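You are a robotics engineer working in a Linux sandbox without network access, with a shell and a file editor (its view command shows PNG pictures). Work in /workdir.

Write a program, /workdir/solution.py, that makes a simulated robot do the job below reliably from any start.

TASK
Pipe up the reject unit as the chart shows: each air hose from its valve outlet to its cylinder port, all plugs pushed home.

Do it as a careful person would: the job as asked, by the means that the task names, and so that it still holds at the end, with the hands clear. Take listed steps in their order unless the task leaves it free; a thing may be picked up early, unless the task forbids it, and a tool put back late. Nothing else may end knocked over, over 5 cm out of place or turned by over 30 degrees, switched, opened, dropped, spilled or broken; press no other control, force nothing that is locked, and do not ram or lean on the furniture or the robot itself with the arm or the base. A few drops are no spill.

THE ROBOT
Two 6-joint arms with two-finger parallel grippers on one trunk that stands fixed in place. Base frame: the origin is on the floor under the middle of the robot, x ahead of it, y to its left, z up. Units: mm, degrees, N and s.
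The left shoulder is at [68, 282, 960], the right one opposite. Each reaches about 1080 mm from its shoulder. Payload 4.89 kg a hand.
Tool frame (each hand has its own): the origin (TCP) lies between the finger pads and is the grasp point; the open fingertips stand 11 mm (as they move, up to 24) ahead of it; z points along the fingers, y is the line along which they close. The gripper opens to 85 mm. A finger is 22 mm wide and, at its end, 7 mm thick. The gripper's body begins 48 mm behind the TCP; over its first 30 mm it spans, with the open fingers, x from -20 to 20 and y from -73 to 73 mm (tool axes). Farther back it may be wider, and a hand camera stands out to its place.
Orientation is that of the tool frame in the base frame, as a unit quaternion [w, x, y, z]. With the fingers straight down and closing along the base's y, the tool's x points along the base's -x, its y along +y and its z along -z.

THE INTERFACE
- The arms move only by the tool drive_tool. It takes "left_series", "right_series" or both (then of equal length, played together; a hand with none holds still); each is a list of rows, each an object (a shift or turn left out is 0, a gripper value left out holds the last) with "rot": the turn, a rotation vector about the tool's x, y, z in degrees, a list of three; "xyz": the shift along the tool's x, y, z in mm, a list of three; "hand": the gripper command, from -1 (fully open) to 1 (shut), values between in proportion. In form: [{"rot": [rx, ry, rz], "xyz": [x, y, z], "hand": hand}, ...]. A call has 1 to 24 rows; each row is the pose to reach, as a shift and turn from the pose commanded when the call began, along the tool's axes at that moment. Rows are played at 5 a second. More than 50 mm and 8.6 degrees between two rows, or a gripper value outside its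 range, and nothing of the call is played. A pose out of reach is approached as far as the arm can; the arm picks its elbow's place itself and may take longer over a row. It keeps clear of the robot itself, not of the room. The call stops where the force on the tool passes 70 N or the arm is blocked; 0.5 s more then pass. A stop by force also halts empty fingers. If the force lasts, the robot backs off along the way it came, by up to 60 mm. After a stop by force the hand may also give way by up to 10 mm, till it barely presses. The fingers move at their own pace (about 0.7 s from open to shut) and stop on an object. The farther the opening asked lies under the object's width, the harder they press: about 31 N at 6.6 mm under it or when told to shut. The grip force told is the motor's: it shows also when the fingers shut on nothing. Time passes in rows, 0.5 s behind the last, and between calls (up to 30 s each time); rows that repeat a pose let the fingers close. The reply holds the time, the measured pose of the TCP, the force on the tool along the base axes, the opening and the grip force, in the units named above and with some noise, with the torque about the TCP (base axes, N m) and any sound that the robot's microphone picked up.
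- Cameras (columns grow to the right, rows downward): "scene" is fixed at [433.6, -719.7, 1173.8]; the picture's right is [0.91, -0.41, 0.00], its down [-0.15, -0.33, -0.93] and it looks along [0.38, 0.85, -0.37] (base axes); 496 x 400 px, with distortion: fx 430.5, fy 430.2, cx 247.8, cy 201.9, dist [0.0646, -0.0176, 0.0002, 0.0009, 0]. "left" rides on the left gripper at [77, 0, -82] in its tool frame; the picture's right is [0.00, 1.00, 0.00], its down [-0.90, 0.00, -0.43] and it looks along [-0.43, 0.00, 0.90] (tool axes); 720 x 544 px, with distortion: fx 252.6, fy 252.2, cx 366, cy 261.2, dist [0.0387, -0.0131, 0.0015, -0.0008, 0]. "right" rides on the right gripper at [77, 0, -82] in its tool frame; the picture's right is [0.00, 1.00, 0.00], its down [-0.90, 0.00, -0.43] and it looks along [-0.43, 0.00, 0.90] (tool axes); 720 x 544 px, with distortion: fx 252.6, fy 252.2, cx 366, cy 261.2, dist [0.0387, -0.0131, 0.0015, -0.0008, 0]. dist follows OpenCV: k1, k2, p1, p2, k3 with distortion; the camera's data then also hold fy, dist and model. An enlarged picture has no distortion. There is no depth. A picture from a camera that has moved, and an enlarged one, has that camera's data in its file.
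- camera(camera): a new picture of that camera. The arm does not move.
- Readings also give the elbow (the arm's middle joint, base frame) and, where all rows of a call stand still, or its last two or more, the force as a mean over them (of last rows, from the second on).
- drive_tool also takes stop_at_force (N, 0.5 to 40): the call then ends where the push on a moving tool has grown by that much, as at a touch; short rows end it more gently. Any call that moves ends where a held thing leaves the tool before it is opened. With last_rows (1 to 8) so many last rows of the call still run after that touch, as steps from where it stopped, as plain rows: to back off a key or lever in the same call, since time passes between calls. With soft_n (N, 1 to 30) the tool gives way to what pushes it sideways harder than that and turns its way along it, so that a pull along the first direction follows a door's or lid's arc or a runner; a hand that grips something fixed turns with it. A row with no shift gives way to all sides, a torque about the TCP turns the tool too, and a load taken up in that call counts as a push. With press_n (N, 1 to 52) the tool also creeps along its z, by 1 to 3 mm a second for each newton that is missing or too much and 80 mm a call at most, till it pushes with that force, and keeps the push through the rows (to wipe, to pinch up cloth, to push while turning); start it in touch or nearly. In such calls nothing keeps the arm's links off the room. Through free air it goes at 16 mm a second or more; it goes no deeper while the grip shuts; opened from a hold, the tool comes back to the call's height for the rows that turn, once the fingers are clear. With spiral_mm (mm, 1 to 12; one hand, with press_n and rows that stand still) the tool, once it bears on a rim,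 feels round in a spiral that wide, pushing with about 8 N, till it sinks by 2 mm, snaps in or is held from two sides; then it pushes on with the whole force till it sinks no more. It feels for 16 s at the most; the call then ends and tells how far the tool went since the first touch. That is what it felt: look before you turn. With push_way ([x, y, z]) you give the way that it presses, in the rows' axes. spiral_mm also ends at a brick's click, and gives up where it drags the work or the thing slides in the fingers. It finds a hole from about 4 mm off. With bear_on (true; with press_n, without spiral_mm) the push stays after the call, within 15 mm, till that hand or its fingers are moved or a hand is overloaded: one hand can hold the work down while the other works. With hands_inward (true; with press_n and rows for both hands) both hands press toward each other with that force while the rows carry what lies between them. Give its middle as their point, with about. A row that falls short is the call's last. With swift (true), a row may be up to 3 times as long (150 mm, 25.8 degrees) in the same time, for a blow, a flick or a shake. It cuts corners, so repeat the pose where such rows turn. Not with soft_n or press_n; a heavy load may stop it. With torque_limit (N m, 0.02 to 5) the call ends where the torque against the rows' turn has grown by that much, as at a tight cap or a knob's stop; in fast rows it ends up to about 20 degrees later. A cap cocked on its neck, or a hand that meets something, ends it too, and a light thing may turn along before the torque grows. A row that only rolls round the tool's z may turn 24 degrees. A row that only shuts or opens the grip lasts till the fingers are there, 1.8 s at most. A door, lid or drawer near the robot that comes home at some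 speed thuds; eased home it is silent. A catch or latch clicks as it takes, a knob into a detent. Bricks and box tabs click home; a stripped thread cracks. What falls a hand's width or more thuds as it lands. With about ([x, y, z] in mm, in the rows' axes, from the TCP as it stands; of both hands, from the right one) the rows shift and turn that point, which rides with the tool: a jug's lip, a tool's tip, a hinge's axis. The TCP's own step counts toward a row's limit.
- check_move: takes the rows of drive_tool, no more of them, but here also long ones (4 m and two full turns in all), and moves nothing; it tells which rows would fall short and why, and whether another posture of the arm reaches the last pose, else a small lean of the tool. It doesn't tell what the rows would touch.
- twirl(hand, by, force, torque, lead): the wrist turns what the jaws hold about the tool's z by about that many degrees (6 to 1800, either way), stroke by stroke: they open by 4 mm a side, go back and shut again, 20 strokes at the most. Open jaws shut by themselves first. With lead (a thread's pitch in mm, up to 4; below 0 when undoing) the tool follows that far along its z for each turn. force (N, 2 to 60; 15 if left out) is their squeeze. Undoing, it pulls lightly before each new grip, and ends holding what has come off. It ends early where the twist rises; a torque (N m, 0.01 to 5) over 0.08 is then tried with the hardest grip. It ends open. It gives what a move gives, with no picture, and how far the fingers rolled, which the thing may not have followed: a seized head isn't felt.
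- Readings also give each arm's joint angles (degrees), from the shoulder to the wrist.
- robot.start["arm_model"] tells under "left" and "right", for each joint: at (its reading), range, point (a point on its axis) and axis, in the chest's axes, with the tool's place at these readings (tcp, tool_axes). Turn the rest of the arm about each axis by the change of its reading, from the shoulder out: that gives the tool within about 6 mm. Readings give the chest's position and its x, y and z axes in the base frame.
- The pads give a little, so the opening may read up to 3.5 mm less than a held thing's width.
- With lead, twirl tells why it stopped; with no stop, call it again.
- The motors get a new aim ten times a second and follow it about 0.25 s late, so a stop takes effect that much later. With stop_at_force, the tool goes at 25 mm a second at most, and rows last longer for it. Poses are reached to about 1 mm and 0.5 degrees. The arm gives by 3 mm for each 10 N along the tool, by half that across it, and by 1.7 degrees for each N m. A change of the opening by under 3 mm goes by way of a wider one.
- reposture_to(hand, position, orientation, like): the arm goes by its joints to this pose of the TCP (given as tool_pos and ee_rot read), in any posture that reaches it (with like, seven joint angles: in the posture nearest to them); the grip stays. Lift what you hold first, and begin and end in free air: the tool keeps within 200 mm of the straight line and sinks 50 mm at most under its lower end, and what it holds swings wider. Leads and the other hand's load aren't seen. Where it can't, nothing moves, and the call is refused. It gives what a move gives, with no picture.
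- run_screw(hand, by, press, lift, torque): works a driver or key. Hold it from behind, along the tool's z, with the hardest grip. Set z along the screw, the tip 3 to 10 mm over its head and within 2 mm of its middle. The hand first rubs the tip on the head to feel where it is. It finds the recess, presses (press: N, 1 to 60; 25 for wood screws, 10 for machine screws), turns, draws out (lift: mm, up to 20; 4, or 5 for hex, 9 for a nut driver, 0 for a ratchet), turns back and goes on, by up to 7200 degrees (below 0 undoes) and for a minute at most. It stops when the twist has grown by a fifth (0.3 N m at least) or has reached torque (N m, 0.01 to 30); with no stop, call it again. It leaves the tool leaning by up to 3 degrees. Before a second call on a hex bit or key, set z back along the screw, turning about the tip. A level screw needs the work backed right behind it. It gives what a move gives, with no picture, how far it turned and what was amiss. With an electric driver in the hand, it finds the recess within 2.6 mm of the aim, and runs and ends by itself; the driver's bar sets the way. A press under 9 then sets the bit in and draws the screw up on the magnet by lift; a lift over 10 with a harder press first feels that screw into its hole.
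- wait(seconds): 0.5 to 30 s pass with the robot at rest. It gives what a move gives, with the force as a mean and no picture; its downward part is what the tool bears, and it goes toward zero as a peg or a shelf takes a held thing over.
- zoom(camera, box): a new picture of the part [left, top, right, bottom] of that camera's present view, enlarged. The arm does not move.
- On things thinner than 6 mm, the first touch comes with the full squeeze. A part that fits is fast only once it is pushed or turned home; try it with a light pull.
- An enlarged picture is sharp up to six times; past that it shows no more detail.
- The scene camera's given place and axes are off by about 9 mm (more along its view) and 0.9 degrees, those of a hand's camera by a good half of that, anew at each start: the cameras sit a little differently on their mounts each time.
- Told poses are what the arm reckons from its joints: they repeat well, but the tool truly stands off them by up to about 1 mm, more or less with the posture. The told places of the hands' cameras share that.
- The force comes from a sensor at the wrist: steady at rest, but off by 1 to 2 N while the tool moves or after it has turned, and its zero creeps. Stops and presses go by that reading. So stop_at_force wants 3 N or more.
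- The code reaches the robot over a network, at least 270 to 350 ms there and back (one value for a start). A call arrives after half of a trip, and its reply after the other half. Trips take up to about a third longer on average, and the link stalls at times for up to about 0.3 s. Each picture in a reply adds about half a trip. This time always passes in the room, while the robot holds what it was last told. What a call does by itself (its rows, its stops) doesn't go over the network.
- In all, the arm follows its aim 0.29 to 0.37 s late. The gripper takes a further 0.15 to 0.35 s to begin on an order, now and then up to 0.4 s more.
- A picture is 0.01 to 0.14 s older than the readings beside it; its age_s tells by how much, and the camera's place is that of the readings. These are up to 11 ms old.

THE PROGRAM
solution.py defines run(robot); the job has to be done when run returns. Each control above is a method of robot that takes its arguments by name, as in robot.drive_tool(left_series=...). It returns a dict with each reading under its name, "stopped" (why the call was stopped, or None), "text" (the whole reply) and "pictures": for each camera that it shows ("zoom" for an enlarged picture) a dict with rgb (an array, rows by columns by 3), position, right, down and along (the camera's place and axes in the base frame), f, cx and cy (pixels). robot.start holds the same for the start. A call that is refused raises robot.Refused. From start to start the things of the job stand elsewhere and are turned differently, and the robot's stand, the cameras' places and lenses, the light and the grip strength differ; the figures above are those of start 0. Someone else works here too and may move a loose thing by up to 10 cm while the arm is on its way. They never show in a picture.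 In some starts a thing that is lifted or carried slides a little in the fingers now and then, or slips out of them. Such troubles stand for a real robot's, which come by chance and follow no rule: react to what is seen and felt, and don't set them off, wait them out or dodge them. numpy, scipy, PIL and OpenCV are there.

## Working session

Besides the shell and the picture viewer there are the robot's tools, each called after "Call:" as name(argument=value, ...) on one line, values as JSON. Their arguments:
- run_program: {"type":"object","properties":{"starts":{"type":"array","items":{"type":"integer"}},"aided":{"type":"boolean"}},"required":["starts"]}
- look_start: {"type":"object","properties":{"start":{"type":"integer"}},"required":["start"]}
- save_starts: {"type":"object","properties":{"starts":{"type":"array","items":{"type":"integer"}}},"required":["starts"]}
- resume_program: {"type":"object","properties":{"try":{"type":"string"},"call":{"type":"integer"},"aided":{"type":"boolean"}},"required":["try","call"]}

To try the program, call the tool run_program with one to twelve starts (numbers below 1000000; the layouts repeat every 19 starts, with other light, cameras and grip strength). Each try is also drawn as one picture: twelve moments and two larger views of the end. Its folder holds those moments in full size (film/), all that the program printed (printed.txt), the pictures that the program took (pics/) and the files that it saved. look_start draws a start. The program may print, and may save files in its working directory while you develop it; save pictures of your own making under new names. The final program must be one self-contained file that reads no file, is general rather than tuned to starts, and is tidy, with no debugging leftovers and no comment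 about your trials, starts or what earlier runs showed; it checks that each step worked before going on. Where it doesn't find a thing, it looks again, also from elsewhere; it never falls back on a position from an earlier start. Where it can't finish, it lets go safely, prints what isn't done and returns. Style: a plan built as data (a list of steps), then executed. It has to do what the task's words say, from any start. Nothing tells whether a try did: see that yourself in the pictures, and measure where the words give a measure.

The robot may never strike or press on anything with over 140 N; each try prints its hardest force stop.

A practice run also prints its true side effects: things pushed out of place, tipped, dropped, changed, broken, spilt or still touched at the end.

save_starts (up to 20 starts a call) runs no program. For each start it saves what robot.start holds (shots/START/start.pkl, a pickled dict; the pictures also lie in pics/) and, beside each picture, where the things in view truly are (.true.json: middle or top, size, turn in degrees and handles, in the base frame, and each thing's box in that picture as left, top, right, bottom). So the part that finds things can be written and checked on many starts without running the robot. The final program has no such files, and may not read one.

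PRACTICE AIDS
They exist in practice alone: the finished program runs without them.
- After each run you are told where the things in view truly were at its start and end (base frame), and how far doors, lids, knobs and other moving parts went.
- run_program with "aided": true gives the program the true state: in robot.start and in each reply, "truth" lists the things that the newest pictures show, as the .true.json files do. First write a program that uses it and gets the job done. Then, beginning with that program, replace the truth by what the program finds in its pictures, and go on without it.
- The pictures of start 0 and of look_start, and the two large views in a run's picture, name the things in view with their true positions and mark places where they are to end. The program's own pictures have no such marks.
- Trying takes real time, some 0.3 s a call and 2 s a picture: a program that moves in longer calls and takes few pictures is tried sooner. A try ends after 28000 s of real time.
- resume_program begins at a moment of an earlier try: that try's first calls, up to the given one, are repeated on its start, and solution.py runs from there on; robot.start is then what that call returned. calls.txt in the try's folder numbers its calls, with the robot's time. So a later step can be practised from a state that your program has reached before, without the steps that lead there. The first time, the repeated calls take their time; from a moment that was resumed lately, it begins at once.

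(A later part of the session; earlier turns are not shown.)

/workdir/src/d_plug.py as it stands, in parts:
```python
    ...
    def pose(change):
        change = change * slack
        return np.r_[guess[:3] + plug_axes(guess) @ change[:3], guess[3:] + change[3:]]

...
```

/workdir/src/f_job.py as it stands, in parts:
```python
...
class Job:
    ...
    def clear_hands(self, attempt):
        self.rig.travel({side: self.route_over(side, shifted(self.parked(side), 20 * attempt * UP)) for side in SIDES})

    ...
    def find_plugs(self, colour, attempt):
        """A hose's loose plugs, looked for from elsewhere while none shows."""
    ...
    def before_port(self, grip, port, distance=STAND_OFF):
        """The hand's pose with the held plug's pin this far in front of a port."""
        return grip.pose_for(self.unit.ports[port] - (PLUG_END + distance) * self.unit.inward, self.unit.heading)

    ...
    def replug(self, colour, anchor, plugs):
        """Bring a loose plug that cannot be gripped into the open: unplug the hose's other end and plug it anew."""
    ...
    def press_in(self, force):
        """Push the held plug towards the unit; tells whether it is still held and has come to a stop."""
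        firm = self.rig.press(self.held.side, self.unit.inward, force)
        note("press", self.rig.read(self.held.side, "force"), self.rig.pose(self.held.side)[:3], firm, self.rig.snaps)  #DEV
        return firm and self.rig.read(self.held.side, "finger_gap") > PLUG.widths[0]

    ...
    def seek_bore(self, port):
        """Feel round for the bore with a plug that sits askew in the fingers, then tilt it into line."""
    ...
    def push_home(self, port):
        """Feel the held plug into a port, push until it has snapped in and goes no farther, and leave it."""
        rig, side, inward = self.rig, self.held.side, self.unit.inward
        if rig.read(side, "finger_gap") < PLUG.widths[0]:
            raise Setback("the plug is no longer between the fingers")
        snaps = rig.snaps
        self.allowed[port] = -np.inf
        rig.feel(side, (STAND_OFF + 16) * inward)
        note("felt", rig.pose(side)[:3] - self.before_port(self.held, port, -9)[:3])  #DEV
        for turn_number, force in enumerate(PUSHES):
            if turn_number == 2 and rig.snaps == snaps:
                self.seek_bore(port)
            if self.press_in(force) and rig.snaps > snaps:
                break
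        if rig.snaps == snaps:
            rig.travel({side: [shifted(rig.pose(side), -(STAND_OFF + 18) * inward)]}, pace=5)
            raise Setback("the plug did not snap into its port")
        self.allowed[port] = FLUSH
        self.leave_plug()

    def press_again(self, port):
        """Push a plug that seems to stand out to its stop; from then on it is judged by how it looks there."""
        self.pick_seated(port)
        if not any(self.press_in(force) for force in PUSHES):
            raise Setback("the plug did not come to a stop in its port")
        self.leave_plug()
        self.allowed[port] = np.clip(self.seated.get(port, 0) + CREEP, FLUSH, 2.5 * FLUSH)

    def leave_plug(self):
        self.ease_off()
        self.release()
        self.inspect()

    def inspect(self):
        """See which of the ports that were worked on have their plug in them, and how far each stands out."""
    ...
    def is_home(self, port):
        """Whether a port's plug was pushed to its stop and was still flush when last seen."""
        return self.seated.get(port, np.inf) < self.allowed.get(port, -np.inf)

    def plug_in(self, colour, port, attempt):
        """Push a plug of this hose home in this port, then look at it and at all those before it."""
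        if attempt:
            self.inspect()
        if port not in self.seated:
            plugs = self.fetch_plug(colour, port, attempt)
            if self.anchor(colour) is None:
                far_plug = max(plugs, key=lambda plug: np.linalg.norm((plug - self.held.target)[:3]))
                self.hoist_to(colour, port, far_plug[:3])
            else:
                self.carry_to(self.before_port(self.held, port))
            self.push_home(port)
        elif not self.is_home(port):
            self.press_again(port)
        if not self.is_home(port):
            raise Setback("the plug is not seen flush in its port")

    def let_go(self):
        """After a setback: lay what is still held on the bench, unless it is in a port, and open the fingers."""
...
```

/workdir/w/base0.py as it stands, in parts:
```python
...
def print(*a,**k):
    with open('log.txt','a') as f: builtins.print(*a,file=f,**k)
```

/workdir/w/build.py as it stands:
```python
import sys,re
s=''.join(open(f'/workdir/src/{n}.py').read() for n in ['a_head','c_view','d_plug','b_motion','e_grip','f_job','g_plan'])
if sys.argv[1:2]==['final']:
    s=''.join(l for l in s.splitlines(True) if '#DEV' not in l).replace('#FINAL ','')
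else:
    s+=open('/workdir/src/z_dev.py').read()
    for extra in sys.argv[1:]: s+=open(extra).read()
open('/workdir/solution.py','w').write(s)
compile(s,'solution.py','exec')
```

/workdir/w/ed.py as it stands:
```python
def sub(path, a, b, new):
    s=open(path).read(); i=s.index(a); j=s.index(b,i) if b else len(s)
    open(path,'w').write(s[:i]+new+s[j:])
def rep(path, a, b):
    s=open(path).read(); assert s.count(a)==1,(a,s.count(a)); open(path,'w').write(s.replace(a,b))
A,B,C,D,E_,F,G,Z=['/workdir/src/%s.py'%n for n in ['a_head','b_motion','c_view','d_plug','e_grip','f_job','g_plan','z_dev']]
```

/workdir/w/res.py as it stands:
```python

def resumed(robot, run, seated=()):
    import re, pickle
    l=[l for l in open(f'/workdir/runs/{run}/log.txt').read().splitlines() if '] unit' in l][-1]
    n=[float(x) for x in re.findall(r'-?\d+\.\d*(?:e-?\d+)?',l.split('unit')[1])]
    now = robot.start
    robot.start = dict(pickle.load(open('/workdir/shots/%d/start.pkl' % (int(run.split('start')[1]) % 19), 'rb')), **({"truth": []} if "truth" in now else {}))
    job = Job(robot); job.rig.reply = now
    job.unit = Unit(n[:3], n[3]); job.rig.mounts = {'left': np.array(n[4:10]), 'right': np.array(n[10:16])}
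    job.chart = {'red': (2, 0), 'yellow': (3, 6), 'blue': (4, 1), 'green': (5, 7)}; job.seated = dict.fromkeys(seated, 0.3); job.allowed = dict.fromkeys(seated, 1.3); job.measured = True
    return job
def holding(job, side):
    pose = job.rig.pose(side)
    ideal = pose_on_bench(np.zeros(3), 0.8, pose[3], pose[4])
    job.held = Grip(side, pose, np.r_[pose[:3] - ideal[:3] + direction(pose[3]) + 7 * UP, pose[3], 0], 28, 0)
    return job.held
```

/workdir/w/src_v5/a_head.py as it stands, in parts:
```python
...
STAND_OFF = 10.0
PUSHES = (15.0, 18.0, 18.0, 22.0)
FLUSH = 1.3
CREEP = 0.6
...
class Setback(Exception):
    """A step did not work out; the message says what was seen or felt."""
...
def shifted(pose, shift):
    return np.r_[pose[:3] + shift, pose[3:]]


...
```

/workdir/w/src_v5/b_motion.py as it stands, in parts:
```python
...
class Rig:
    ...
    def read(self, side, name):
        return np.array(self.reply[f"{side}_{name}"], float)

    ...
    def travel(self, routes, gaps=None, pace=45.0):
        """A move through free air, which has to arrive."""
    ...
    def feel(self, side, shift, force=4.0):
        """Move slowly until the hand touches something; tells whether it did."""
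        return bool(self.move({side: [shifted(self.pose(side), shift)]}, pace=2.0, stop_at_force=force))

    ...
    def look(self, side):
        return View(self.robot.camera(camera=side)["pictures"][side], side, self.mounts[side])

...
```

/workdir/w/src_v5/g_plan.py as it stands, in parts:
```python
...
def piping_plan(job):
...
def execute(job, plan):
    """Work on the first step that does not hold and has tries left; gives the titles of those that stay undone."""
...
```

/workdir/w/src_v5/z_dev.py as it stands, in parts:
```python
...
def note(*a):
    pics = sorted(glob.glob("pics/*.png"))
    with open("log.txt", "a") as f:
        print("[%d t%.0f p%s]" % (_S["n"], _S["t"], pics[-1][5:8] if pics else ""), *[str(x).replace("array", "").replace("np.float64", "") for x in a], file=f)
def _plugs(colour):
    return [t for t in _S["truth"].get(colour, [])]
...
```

```bash
cd /workdir; cut -c1-170 runs/033_start43/log.txt | grep -v "F1[0-9] None"
```

```text
[3 t528 p232] survey yellow [([ -88., -149.,  -63.])] T(-87 -149 8 h114 t80) (-13 25 48 h0 t90)
[7 t542 p237] pick right tilt 25.0 gap 28.0 merit 36.1 fill 0.96 top (0.0 -1.1 -1.5 h-179 p-0/-10) both (0.1 -1.1 -1.1 h-179 p-1/-10)
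[11 t551 p237] touch True -0.8 raised 0.0 gap 13.6 40.4
[13 t559 p237] felt [-5.6  0.5  0.6]
[14 t563 p237] press [-15.    1.9   5. ] [ 784.2 -260.1  809.6] True 0
[15 t567 p237] press [-17.4   1.2   5.3] [ 784.7 -260.1  809.5] True 0
[17 t576 p237] spiral [-1.6  1.6  1.8] stopped in row 16 (right hand): it sank and bears again, or is held from two sides; the commanded pose is now the measured one 0
[19 t585 p237] press [-15.6  -0.8   1.5] [ 786.8 -258.6  806.6] True 1
[25 t593 p256] shortfalls {1: (0.3), 3: (0.5), 4: (0.5), 6: (0.8)}
[28 t598 p259] survey red [([ 63., 519.,  79.]), ([-23., 553.,  77.])] T(63 522 6 h80 t90) (-23 556 6 h76 t90)
[32 t608 p264] pick left tilt 25.0 gap 28.0 merit 36.1 fill 0.97 top (-0.4 -1.1 0.5 h-1 p-0/0) both (-0.1 -1.1 -0.2 h-1 p4/0)
[36 t617 p264] touch True -0.5 raised 0.0 gap 13.9 39.9
[36 t617 p264] lift red [-22.6 553.4   7. ] [-100.  345.    0.]
[45 t662 p264] felt [-7.9  0.1 -0.5]
[46 t667 p264] press [-12.4   1.2   1.2] [788.3 -25.1 808.3] True 2
[52 t675 p285] shortfalls {1: (0.3), 2: (0.4), 3: (0.6), 4: (0.5), 6: (0.8)}
[55 t679 p289] survey red [([-108.,  319.,   63.])] T(-13 75 48 h0 t90) (-109 320 6 h63 t90)
[59 t690 p293] pick left tilt 25.0 gap 28.0 merit 36.1 fill 0.97 top (0.1 -1.1 0.5 h-0 p-0/0) both (0.4 -1.0 -0.2 h-0 p5/0)
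[63 t699 p293] touch True -0.4 raised 0.0 gap 13.9 39.8
[65 t707 p293] felt [-6.6  0.2 -0.7]
[66 t711 p293] press [-13.8   2.1   2.2] [788.3 139.8 808.1] True 3
[72 t719 p307] shortfalls {0: (0.1), 1: (0.3), 2: (0.4), 3: (0.6), 4: (0.3), 6: (0.8)}
[75 t724 p310] survey green [([ -24., -554.,  -78.]), ([  49., -527.,  -85.])] T(50 -526 6 h-84 t90) (-22 -554 6 h-77 t90)
[79 t734 p314] pick right tilt 25.0 gap 28.0 merit 36.1 fill 0.98 top (-0.2 -1.1 0.5 h-1 p-0/0) both (-0.0 -1.2 -1.1 h-1 p6/0)
[83 t743 p314] touch True -0.2 raised 0.0 gap 13.9 39.6
[83 t743 p314] lift green [  49. -527.    7.] [-100. -345.    0.]
[83 t743 p314] aloft [ 104. -527.  495.] 0.0 35
[92 t790 p314] felt [-6.3  0.2 -0.2]
[93 t794 p314] press [-15.8  -1.3   1.3] [ 788.2 -175.1  808.4] True 4
[99 t802 p336] shortfalls {0: (-0.0), 1: (0.1), 2: (0.4), 3: (0.4), 4: (0.3), 5: (0.2), 6: (0.9)}
[102 t807 p339] survey green [([-125., -302.,  -70.])] T(-125 -302 6 h110 t90) (-13 -75 48 h0 t88)
[106 t817 p343] pick right tilt 25.0 gap 28.0 merit 36.1 fill 0.98 top (-0.4 -0.8 0.5 h180 p0/0) both (-0.1 -0.9 -0.9 h180 p5/0)
[110 t826 p343] touch True -0.1 raised 0.0 gap 13.9 39.5
[112 t835 p343] felt [-5.   0.  -0.9]
[113 t839 p343] press [-17.9   2.6   1.5] [ 788.5 -340.2  808.2] True 5
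[119 t848 p357] shortfalls {0: (0.1), 1: (0.2), 2: (0.5), 3: (0.4), 4: (0.4), 5: (0.3), 6: (0.7), 7: (-0.5)}
[120 t854 p357] real 439 cpu 26
```

View /workdir/runs/033_start43/film.png

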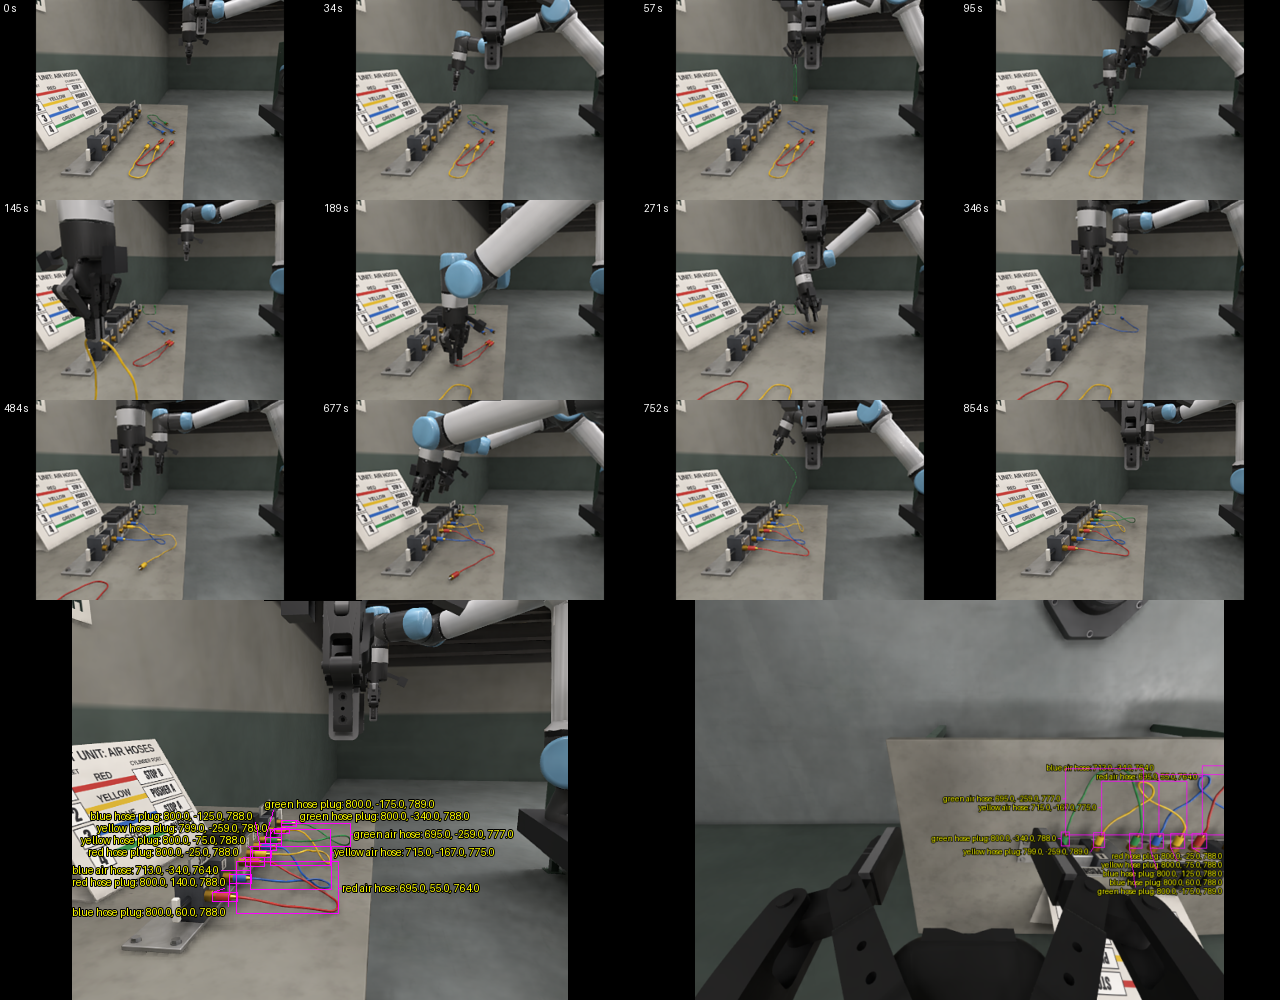

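```bash
cd /workdir; python3 - <<'E'
exec(open('w/ed.py').read())
sub(F,'        for turn_number, force in enumerate(PUSHES):','    def press_again','''        straight = any(self.press_in(force) and rig.snaps > snaps for force in PUSHES[:2])
        if rig.snaps == snaps:
            self.seek_bore(port)
        if not (straight or any(self.press_in(force) and rig.snaps > snaps for force in PUSHES[1:]) or rig.snaps > snaps):
            rig.travel({side: [shifted(rig.pose(side), -(STAND_OFF + 18) * inward)]}, pace=5)
            raise Setback("the plug did not snap into its port")
        self.leave_plug()
        if straight:
            self.allowed[port] = FLUSH

''')
rep(A,'PUSHES = (15.0, 18.0, 18.0, 22.0)','PUSHES = (15.0, 18.0, 22.0)')
rep(F,'''        elif not self.is_home(port):
            self.press_again(port)''','''        if port in self.seated and not self.is_home(port):
            self.press_again(port)''')
E
sed -n '/def push_home/,/def leave_plug/p' src/f_job.py; sed -n '/def plug_in/,/def let_go/p' src/f_job.py
```

```text
    def push_home(self, port):
        """Feel the held plug into a port, push until it has snapped in and goes no farther, and leave it."""
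        rig, side, inward = self.rig, self.held.side, self.unit.inward
        if rig.read(side, "finger_gap") < PLUG.widths[0]:
            raise Setback("the plug is no longer between the fingers")
        snaps = rig.snaps
        self.allowed[port] = -np.inf
        rig.feel(side, (STAND_OFF + 16) * inward)
        note("felt", rig.pose(side)[:3] - self.before_port(self.held, port, -9)[:3])  #DEV
        straight = any(self.press_in(force) and rig.snaps > snaps for force in PUSHES[:2])
        if rig.snaps == snaps:
            self.seek_bore(port)
        if not (straight or any(self.press_in(force) and rig.snaps > snaps for force in PUSHES[1:]) or rig.snaps > snaps):
            rig.travel({side: [shifted(rig.pose(side), -(STAND_OFF + 18) * inward)]}, pace=5)
            raise Setback("the plug did not snap into its port")
        self.leave_plug()
        if straight:
            self.allowed[port] = FLUSH

    def press_again(self, port):
        """Push a plug that seems to stand out to its stop; from then on it is judged by how it looks there."""
        self.pick_seated(port)
        if not any(self.press_in(force) for force in PUSHES):
            raise Setback("the plug did not come to a stop in its port")
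        self.leave_plug()
        self.allowed[port] = np.clip(self.seated.get(port, 0) + CREEP, FLUSH, 2.5 * FLUSH)

    def leave_plug(self):
    def plug_in(self, colour, port, attempt):
        """Push a plug of this hose home in this port, then look at it and at all those before it."""
        if attempt:
            self.inspect()
        if port not in self.seated:
            plugs = self.fetch_plug(colour, port, attempt)
            if self.anchor(colour) is None:
                far_plug = max(plugs, key=lambda plug: np.linalg.norm((plug - self.held.target)[:3]))
                self.hoist_to(colour, port, far_plug[:3])
            else:
                self.carry_to(self.before_port(self.held, port))
            self.push_home(port)
        if port in self.seated and not self.is_home(port):
            self.press_again(port)
        if not self.is_home(port):
            raise Setback("the plug is not seen flush in its port")

    def let_go(self):
```

```bash
cd /workdir; python3 - <<'E'
exec(open('w/ed.py').read())
sub(F,'        snaps = rig.snaps\n','    def press_again','''        snaps = rig.snaps

        def snaps_home():
            return any(self.press_in(force) and rig.snaps > snaps for force in PUSHES)

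        self.allowed[port] = -np.inf
        rig.feel(side, (STAND_OFF + 16) * inward)
        note("felt", rig.pose(side)[:3] - self.before_port(self.held, port, -9)[:3])  #DEV
        if snaps_home():
            self.allowed[port] = FLUSH
        elif rig.snaps == snaps:
            self.seek_bore(port)
            if not snaps_home():
                rig.travel({side: [shifted(rig.pose(side), -(STAND_OFF + 18) * inward)]}, pace=5)
                raise Setback("the plug did not snap into its port")
        self.leave_plug()

''')
rep(A,'PUSHES = (15.0, 18.0, 22.0)','PUSHES = (15.0, 20.0)')
rep(F,'"""Push a plug that seems to stand out to its stop; from then on it is judged by how it looks there."""','"""Grip a doubtful plug anew and push it to its stop; from then on it is judged by how it looks there."""')
E
cat > w/x1.py <<'E'

def _run(robot):
    job = resumed(robot, '031_start43', (1,3,4)); job.room_made = True
    job.plug_in('yellow', 6, 0); job.clear_hands(0); job.rig.look('left')
E
python3 w/build.py w/res.py w/x1.py
```

```text
(no output)
```

Call:
resume_program(try="031_start43", call=185, aided=true)

```text
start 43: the program ran to its end; ended at 582 s after 23 calls; force stops 0; side effects: none; picture: runs/034_start43/film.png
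truly, at the start (base frame, mm): red air hose middle [677.0, 75.0, 744.0]; red hose plug middle [623.0, -27.0, 747.0], turned 165.0 degrees; red hose plug middle [664.0, -41.0, 747.0], turned 162.0 degrees; yellow air hose middle [699.0, 137.0, 743.0]; yellow hose plug middle [670.0, 27.0, 747.0], turned 176.0 degrees; yellow hose plug middle [709.0, 20.0, 747.0], turned 172.0 degrees; blue air hose middle [711.0, -244.0, 743.0]; blue hose plug middle [630.0, -160.0, 747.0], turned 35.0 degrees; blue hose plug middle [667.0, -136.0, 747.0], turned 32.0 degrees; green air hose middle [746.0, -368.0, 744.0]; green hose plug middle [671.0, -274.0, 747.0], turned 30.0 degrees; green hose plug middle [727.0, -254.0, 747.0], turned 21.0 degrees
truly, at the end (base frame, mm): red air hose middle [806.0, 329.0, 743.0]; red hose plug middle [877.0, 421.0, 747.0], turned -10.0 degrees; red hose plug middle [791.0, 456.0, 747.0], turned -14.0 degrees; yellow air hose middle [717.0, -168.0, 779.0]; yellow hose plug middle [799.0, -259.0, 789.0], turned 89.0 degrees; yellow hose plug middle [800.0, -75.0, 788.0], turned -90.0 degrees; blue air hose middle [713.0, -34.0, 765.0]; blue hose plug middle [800.0, -125.0, 788.0], turned -90.0 degrees; blue hose plug middle [800.0, 60.0, 788.0], turned -89.0 degrees; green air hose middle [802.0, -530.0, 743.0]; green hose plug middle [862.0, -627.0, 747.0], turned -174.0 degrees; green hose plug middle [790.0, -654.0, 747.0], turned -167.0 degrees
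```

```bash
cd /workdir; cut -c1-170 runs/034_start43/log.txt | grep -v "F1[0-9] None"
cat > w/x1.py <<'E'

def _run(robot):
    job = resumed(robot, '031_start43', (1,3,4)); job.room_made = True
    job.replug('yellow', 3, job.find_plugs('yellow', 0))
    job.plug_in('yellow', 6, 0); job.clear_hands(0); job.rig.look('left')
E
python3 w/build.py w/res.py w/x1.py
```

```text
[3 t528 p233] survey yellow [([ -88., -149.,  -63.])] T(-87 -149 8 h114 t80) (-13 25 48 h0 t90)
[7 t542 p237] pick right tilt 25.0 gap 28.0 merit 36.1 fill 0.96 top (0.2 -1.1 -1.5 h-179 p-0/-10) both (0.2 -1.2 -1.3 h-179 p-1/-10)
[11 t550 p237] touch True -1.0 raised 0.0 gap 13.9 39.7
[13 t558 p237] felt [-5.4  0.5  0.6]
[14 t563 p237] press [-14.4  -0.3   4.9] [ 784.6 -259.8  809.7] True 0
[15 t567 p237] press [-19.2   0.3   4.1] [ 788.  -259.9  809.1] True 1
[21 t576 p252] shortfalls {1: (0.3), 3: (0.5), 4: (0.5), 6: (1.2)}
[23 t581 p255] real 89 cpu 8
```

Call:
resume_program(try="031_start43", call=185, aided=true)

```text
start 43: the program ran to its end; ended at 674 s after 48 calls; force stops 0; side effects: none; picture: runs/035_start43/film.png
truly, at the start (base frame, mm): red air hose middle [677.0, 75.0, 744.0]; red hose plug middle [623.0, -27.0, 747.0], turned 165.0 degrees; red hose plug middle [664.0, -41.0, 747.0], turned 162.0 degrees; yellow air hose middle [699.0, 137.0, 743.0]; yellow hose plug middle [670.0, 27.0, 747.0], turned 176.0 degrees; yellow hose plug middle [709.0, 20.0, 747.0], turned 172.0 degrees; blue air hose middle [711.0, -244.0, 743.0]; blue hose plug middle [630.0, -160.0, 747.0], turned 35.0 degrees; blue hose plug middle [667.0, -136.0, 747.0], turned 32.0 degrees; green air hose middle [746.0, -368.0, 744.0]; green hose plug middle [671.0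, -274.0, 747.0], turned 30.0 degrees; green hose plug middle [727.0, -254.0, 747.0], turned 21.0 degrees
truly, at the end (base frame, mm): red air hose middle [806.0, 329.0, 743.0]; red hose plug middle [877.0, 421.0, 747.0], turned -10.0 degrees; red hose plug middle [791.0, 456.0, 747.0], turned -14.0 degrees; yellow air hose middle [723.0, -169.0, 770.0]; yellow hose plug middle [800.0, -260.0, 788.0], turned -90.0 degrees; yellow hose plug middle [800.0, -75.0, 788.0], turned -90.0 degrees; blue air hose middle [713.0, -33.0, 765.0]; blue hose plug middle [800.0, -125.0, 788.0], turned -90.0 degrees; blue hose plug middle [800.0, 60.0, 788.0], turned -89.0 degrees; green air hose middle [802.0, -530.0, 743.0]; green hose plug middle [862.0, -627.0, 747.0], turned -174.0 degrees; green hose plug middle [790.0, -654.0, 747.0], turned -167.0 degrees
```

```bash
cd /workdir; cut -c1-170 runs/035_start43/log.txt | grep -v "F1[0-9] None"
```

```text
[3 t528 p233] survey yellow [([ -88., -149.,  -63.])] T(-87 -149 8 h114 t80) (-13 25 48 h0 t90)
[7 t545 p233] touch False 0.1 raised 41.0 gap 13.9 39.5
[8 t548 p233] !! F2 pop None
[8 t548 p233] lift yellow [ -87.8 -149.4    7.2] [-100.  295.    0.]
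[8 t548 p233] aloft [ -32.8 -149.4  347.2] 0.0 50
[8 t548 p233] aloft [ -32.8 -149.4  495.2] 0.2 50
[18 t600 p233] felt [-7.9  0.3 -0.1]
[19 t605 p233] press [-14.7   6.1   1.6] [788.3 -75.  808.1] True 1
[25 t615 p257] shortfalls {1: (0.4), 3: (0.4), 4: (0.4)}
[28 t618 p261] survey yellow [([-108.,  174.,   74.])] T(-108 177 6 h75 t90) (-13 25 48 h0 t91)
[32 t631 p265] pick right tilt 25.0 gap 28.0 merit 33.5 fill 0.98 top (-0.9 0.4 0.5 h-1 p-0/0) both (-0.6 0.3 -0.8 h-1 p7/0)
[36 t640 p265] touch True -1.0 raised 0.0 gap 13.9 39.9
[39 t654 p265] felt [-5.   0.  -0.8]
[40 t658 p265] press [-16.6   2.3   2.7] [ 789.  -259.8  808.8] True 2
[46 t667 p280] shortfalls {1: (0.3), 3: (0.3), 4: (0.6), 6: (0.6)}
[48 t673 p282] real 277 cpu 12
```

```bash
cd /workdir; tail -3 runs/034_start43/calls.txt
cat > w/x1.py <<'E'

def _run(robot):
    job = resumed(robot, '031_start43', (1,3,4,6)); job.room_made = True
    job.inspect(); note(_plugs('yellow'))
    job.press_again(6); note(_plugs('yellow'))
    robot.wait(seconds=20)
    job.inspect(); note(_plugs('yellow'))
E
python3 w/build.py w/res.py w/x1.py
```

```text
206 577.0 s zoom
207 581.3 s drive_tool
208 581.7 s camera
```

Call:
resume_program(try="034_start43", call=207, aided=true)

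```text
start 43: the program ran to its end; ended at 636 s after 18 calls; force stops 0; side effects: none; picture: runs/036_start43/film.png
truly, at the start (base frame, mm): red air hose middle [677.0, 75.0, 744.0]; red hose plug middle [623.0, -27.0, 747.0], turned 165.0 degrees; red hose plug middle [664.0, -41.0, 747.0], turned 162.0 degrees; yellow air hose middle [699.0, 137.0, 743.0]; yellow hose plug middle [670.0, 27.0, 747.0], turned 176.0 degrees; yellow hose plug middle [709.0, 20.0, 747.0], turned 172.0 degrees; blue air hose middle [711.0, -244.0, 743.0]; blue hose plug middle [630.0, -160.0, 747.0], turned 35.0 degrees; blue hose plug middle [667.0, -136.0, 747.0], turned 32.0 degrees; green air hose middle [746.0, -368.0, 744.0]; green hose plug middle [671.0, -274.0, 747.0], turned 30.0 degrees; green hose plug middle [727.0, -254.0, 747.0], turned 21.0 degrees
truly, at the end (base frame, mm): red air hose middle [806.0, 329.0, 743.0]; yellow air hose middle [717.0, -169.0, 778.0]; yellow hose plug middle [800.0, -260.0, 789.0], turned 90.0 degrees; yellow hose plug middle [800.0, -75.0, 788.0], turned -90.0 degrees; blue air hose middle [713.0, -34.0, 765.0]; blue hose plug middle [800.0, -125.0, 788.0], turned -90.0 degrees; blue hose plug middle [800.0, 60.0, 788.0], turned -89.0 degrees; green air hose middle [802.0, -530.0, 743.0]; green hose plug middle [862.0, -627.0, 747.0], turned -174.0 degrees; hose chart middle [1122.0, -132.0, 873.0], turned -96.0 degrees
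```

```bash
cd /workdir; cut -c1-600 runs/036_start43/log.txt | grep -v "F1[0-9] None"; ls runs/036_start43/pics | grep zoom.png
```

```text
[3 t585 p258] shortfalls {1: (0.5), 3: (0.6), 4: (0.5), 6: (1.3)}
[3 t585 p258] [{'name': 'yellow hose plug', 'centre': [799.0, -259.0, 789.0], 'size': [14.0, 14.0, 46.0], 'yaw': 89.0, 'tilt': 87, 'foot_top_z': [780.0, 798.0]}, {'name': 'yellow hose plug', 'centre': [800.0, -75.0, 788.0], 'size': [14.0, 14.0, 46.0], 'yaw': -90.0, 'tilt': 90, 'foot_top_z': [781.0, 796.0]}]
[7 t598 p258] touch False -0.4 raised 41.0 gap 13.9 40.0
[8 t602 p258] press [-14.2  -0.1   1.8] [ 787.5 -260.3  807.8] True 0
[14 t611 p269] shortfalls {1: (0.4), 3: (0.7), 4: (0.5), 6: (0.8)}
[14 t611 p269] [{'name': 'yellow hose plug', 'centre': [800.0, -260.0, 789.0], 'size': [14.0, 14.0, 46.0], 'yaw': 90.0, 'tilt': 87, 'foot_top_z': [780.0, 798.0]}, {'name': 'yellow hose plug', 'centre': [800.0, -75.0, 788.0], 'size': [14.0, 14.0, 46.0], 'yaw': -90.0, 'tilt': 90, 'foot_top_z': [781.0, 796.0]}]
[18 t635 p274] shortfalls {1: (0.3), 3: (0.5), 4: (0.4), 6: (0.6)}
[18 t635 p274] [{'name': 'yellow hose plug', 'centre': [800.0, -260.0, 789.0], 'size': [14.0, 14.0, 46.0], 'yaw': 90.0, 'tilt': 87, 'foot_top_z': [780.0, 798.0]}, {'name': 'yellow hose plug', 'centre': [800.0, -75.0, 788.0], 'size': [14.0, 14.0, 46.0], 'yaw': -90.0, 'tilt': 90, 'foot_top_z': [781.0, 796.0]}]
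[18 t635 p274] real 57 cpu 3
257_zoom.png
258_zoom.png
268_zoom.png
269_zoom.png
273_zoom.png
274_zoom.png
```

```bash
cd /workdir; sed -i 's/^FLUSH = 1.3/FLUSH = 1.0/' src/a_head.py; sed -i 's/2.5 \* FLUSH/3 * FLUSH/' src/f_job.py
cat > w/x1.py <<'E'

def _run(robot):
    job = resumed(robot, '023_start20', (1,2,3,4,6)); job.room_made = True
    print(execute(job, piping_plan(job)[6:7])); job.clear_hands(0); job.rig.look('left')
E
python3 w/build.py w/res.py w/x1.py
```

```text
(no output)
```

Call:
resume_program(try="023_start20", call=213, aided=true)

```text
start 20: the program ran to its end; ended at 685 s after 57 calls; force stops 0; side effects: none; picture: runs/037_start20/film.png
truly, at the start (base frame, mm): red air hose middle [814.0, 198.0, 743.0]; red hose plug middle [798.0, 83.0, 747.0], turned -177.0 degrees; red hose plug middle [842.0, 85.0, 747.0], turned -177.0 degrees; yellow air hose middle [737.0, 247.0, 743.0]; yellow hose plug middle [677.0, 147.0, 747.0], turned 160.0 degrees; yellow hose plug middle [718.0, 132.0, 747.0], turned 160.0 degrees; blue air hose middle [845.0, -148.0, 765.0]; blue hose plug middle [794.0, -53.0, 747.0], turned 21.0 degrees; blue hose plug middle [835.0, -37.0, 747.0], turned 21.0 degrees; green air hose middle [747.0, -317.0, 743.0]; green hose plug middle [696.0, -212.0, 747.0], turned 15.0 degrees; green hose plug middle [739.0, -201.0, 747.0], turned 15.0 degrees
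truly, at the end (base frame, mm): red air hose middle [745.0, 158.0, 761.0]; red hose plug middle [849.0, 76.0, 787.0], turned -91.0 degrees; red hose plug middle [850.0, 240.0, 788.0], turned -90.0 degrees; yellow air hose middle [764.0, -69.0, 764.0]; yellow hose plug middle [850.0, 25.0, 788.0], turned -90.0 degrees; yellow hose plug middle [850.0, -160.0, 788.0], turned -90.0 degrees; blue air hose middle [775.0, 64.0, 763.0]; blue hose plug middle [850.0, -24.0, 788.0], turned -91.0 degrees; blue hose plug middle [849.0, 160.0, 787.0], turned -83.0 degrees; green air hose middle [725.0, -439.0, 746.0]; green hose plug middle [807.0, -529.0, 747.0], turned -156.0 degrees; green hose plug middle [724.0, -560.0, 747.0], turned -167.0 degrees
[]
```

```bash
cd /workdir; cut -c1-170 runs/037_start20/log.txt | grep -v "F1[0-9] None"
cat > w/x1.py <<'E'

def _run(robot):
    job = resumed(robot, '031_start43', (1,4)); job.room_made = True
    holding(job, 'left'); note(job.rig.pose('left'))
    job.let_go()
    print(execute(job, piping_plan(job)[3:4])); job.clear_hands(0); job.rig.look('left')
E
python3 w/build.py w/res.py w/x1.py
```

```text
[3 t522 p260] survey red [] T(-13 74 48 h0 t91) (-253 103 -183 h95 t3)
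[6 t527 p263] survey red [] T(-13 74 48 h0 t91) (-253 103 -183 h95 t3)
[9 t533 p267] survey red [] T(-13 74 48 h0 t91) (-253 103 -183 h95 t3)
[9 t533 p267] blocked no plug of it is seen lying free
[13 t546 p267] touch False -0.5 raised 41.0 gap 14.1 25.8
[14 t549 p267] !! F3 pop None
[14 t549 p267] lift red [-244.  222.    7.] [-100.  345.    0.]
[23 t595 p267] felt [-9.8 -0.7  0.1]
[24 t599 p267] press [-15.3   2.5   2.2] [829.4  74.9 806.7] True 0
[25 t604 p267] press [-21.8   3.9   1.2] [829.9  74.6 805.8] True 0
[27 t618 p267] spiral [-5.5  0.2 -5.7] stopped in row 16 (left hand): it sank and bears again, or is held from two sides; the commanded pose is now the measured one 0
[29 t627 p267] press [-14.1   0.3   3.2] [842.2  76.  807.5] True 1
[35 t636 p296] shortfalls {1: (0.6), 2: (0.8), 3: (0.7), 4: (0.4), 6: (0.5)}
[38 t640 p299] survey red [([-84., 335.,  48.])] T(-14 75 47 h-1 t94) (-84 335 7 h48 t90)
[42 t649 p303] pick left tilt 25.0 gap 28.0 merit 36.1 fill 0.98 top (0.2 0.1 -0.2 h-0 p0/0) both (0.4 0.2 -0.9 h0 p5/0)
[46 t658 p303] touch True -0.0 raised 0.0 gap 14.1 26.4
[48 t666 p303] felt [-6.9 -0.6 -0.5]
[49 t670 p303] press [-13.4  -1.3   2.2] [839.4 240.6 807.6] True 2
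[55 t679 p317] shortfalls {0: (0.2), 1: (0.6), 2: (1.1), 3: (0.8), 4: (0.5), 6: (0.4)}
[57 t685 p319] real 271 cpu 12
```

Call:
resume_program(try="031_start43", call=155, aided=true)

```text
start 43: the program ran to its end; ended at 564 s after 39 calls; force stops 0; side effects: none; picture: runs/038_start43/film.png
truly, at the start (base frame, mm): red air hose middle [677.0, 75.0, 744.0]; red hose plug middle [623.0, -27.0, 747.0], turned 165.0 degrees; red hose plug middle [664.0, -41.0, 747.0], turned 162.0 degrees; yellow air hose middle [699.0, 137.0, 743.0]; yellow hose plug middle [670.0, 27.0, 747.0], turned 176.0 degrees; yellow hose plug middle [709.0, 20.0, 747.0], turned 172.0 degrees; blue air hose middle [711.0, -244.0, 743.0]; blue hose plug middle [630.0, -160.0, 747.0], turned 35.0 degrees; blue hose plug middle [667.0, -136.0, 747.0], turned 32.0 degrees; green air hose middle [746.0, -368.0, 744.0]; green hose plug middle [671.0, -274.0, 747.0], turned 30.0 degrees; green hose plug middle [727.0, -254.0, 747.0], turned 21.0 degrees
truly, at the end (base frame, mm): red air hose middle [806.0, 329.0, 743.0]; red hose plug middle [877.0, 421.0, 747.0], turned -10.0 degrees; red hose plug middle [791.0, 456.0, 747.0], turned -14.0 degrees; yellow air hose middle [676.0, 20.0, 753.0]; yellow hose plug middle [799.0, -75.0, 787.0], turned -89.0 degrees; yellow hose plug middle [716.0, 184.0, 747.0], turned -36.0 degrees; blue air hose middle [713.0, -33.0, 764.0]; blue hose plug middle [800.0, -125.0, 788.0], turned -90.0 degrees; blue hose plug middle [800.0, 60.0, 788.0], turned -89.0 degrees; green air hose middle [802.0, -530.0, 743.0]; green hose plug middle [862.0, -627.0, 747.0], turned -174.0 degrees; green hose plug middle [790.0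, -654.0, 747.0], turned -167.0 degrees
[]
```

```bash
cd /workdir; cut -c1-170 runs/038_start43/log.txt | grep -v "F1[0-9] None"
```

```text
[0 t0 p] [ 790.1  436.9 1227.6   -0.4   24.6]
[12 t472 p209] survey yellow [([-140.,  206.,   72.]), ([-76.,  39.,  -7.])] T(-140 208 6 h72 t90) (-75 40 10 h-18 t78)
[16 t485 p214] pick left tilt 25.0 gap 28.0 merit 33.2 fill 0.97 top (-0.2 -0.5 0.5 h-0 p0/0) both (-0.2 -0.6 -0.6 h-1 p7/0)
[20 t494 p214] touch True -0.5 raised 0.0 gap 13.9 39.7
[20 t494 p214] lift yellow [-75.6  38.5   7.2] [-100.  295.    0.]
[20 t494 p214] aloft [-20.6  38.5 495.2] 0.0 35
[30 t544 p214] felt [-6.   0.1 -1.5]
[31 t548 p214] press [-13.4   5.2   1.5] [788.3 -75.5 808. ] True 1
[37 t557 p237] shortfalls {1: (0.3), 3: (0.7), 4: (0.4)}
[39 t563 p239] real 268 cpu 8
```

```bash
cd /workdir; python3 w/build.py
```

```text
(no output)
```

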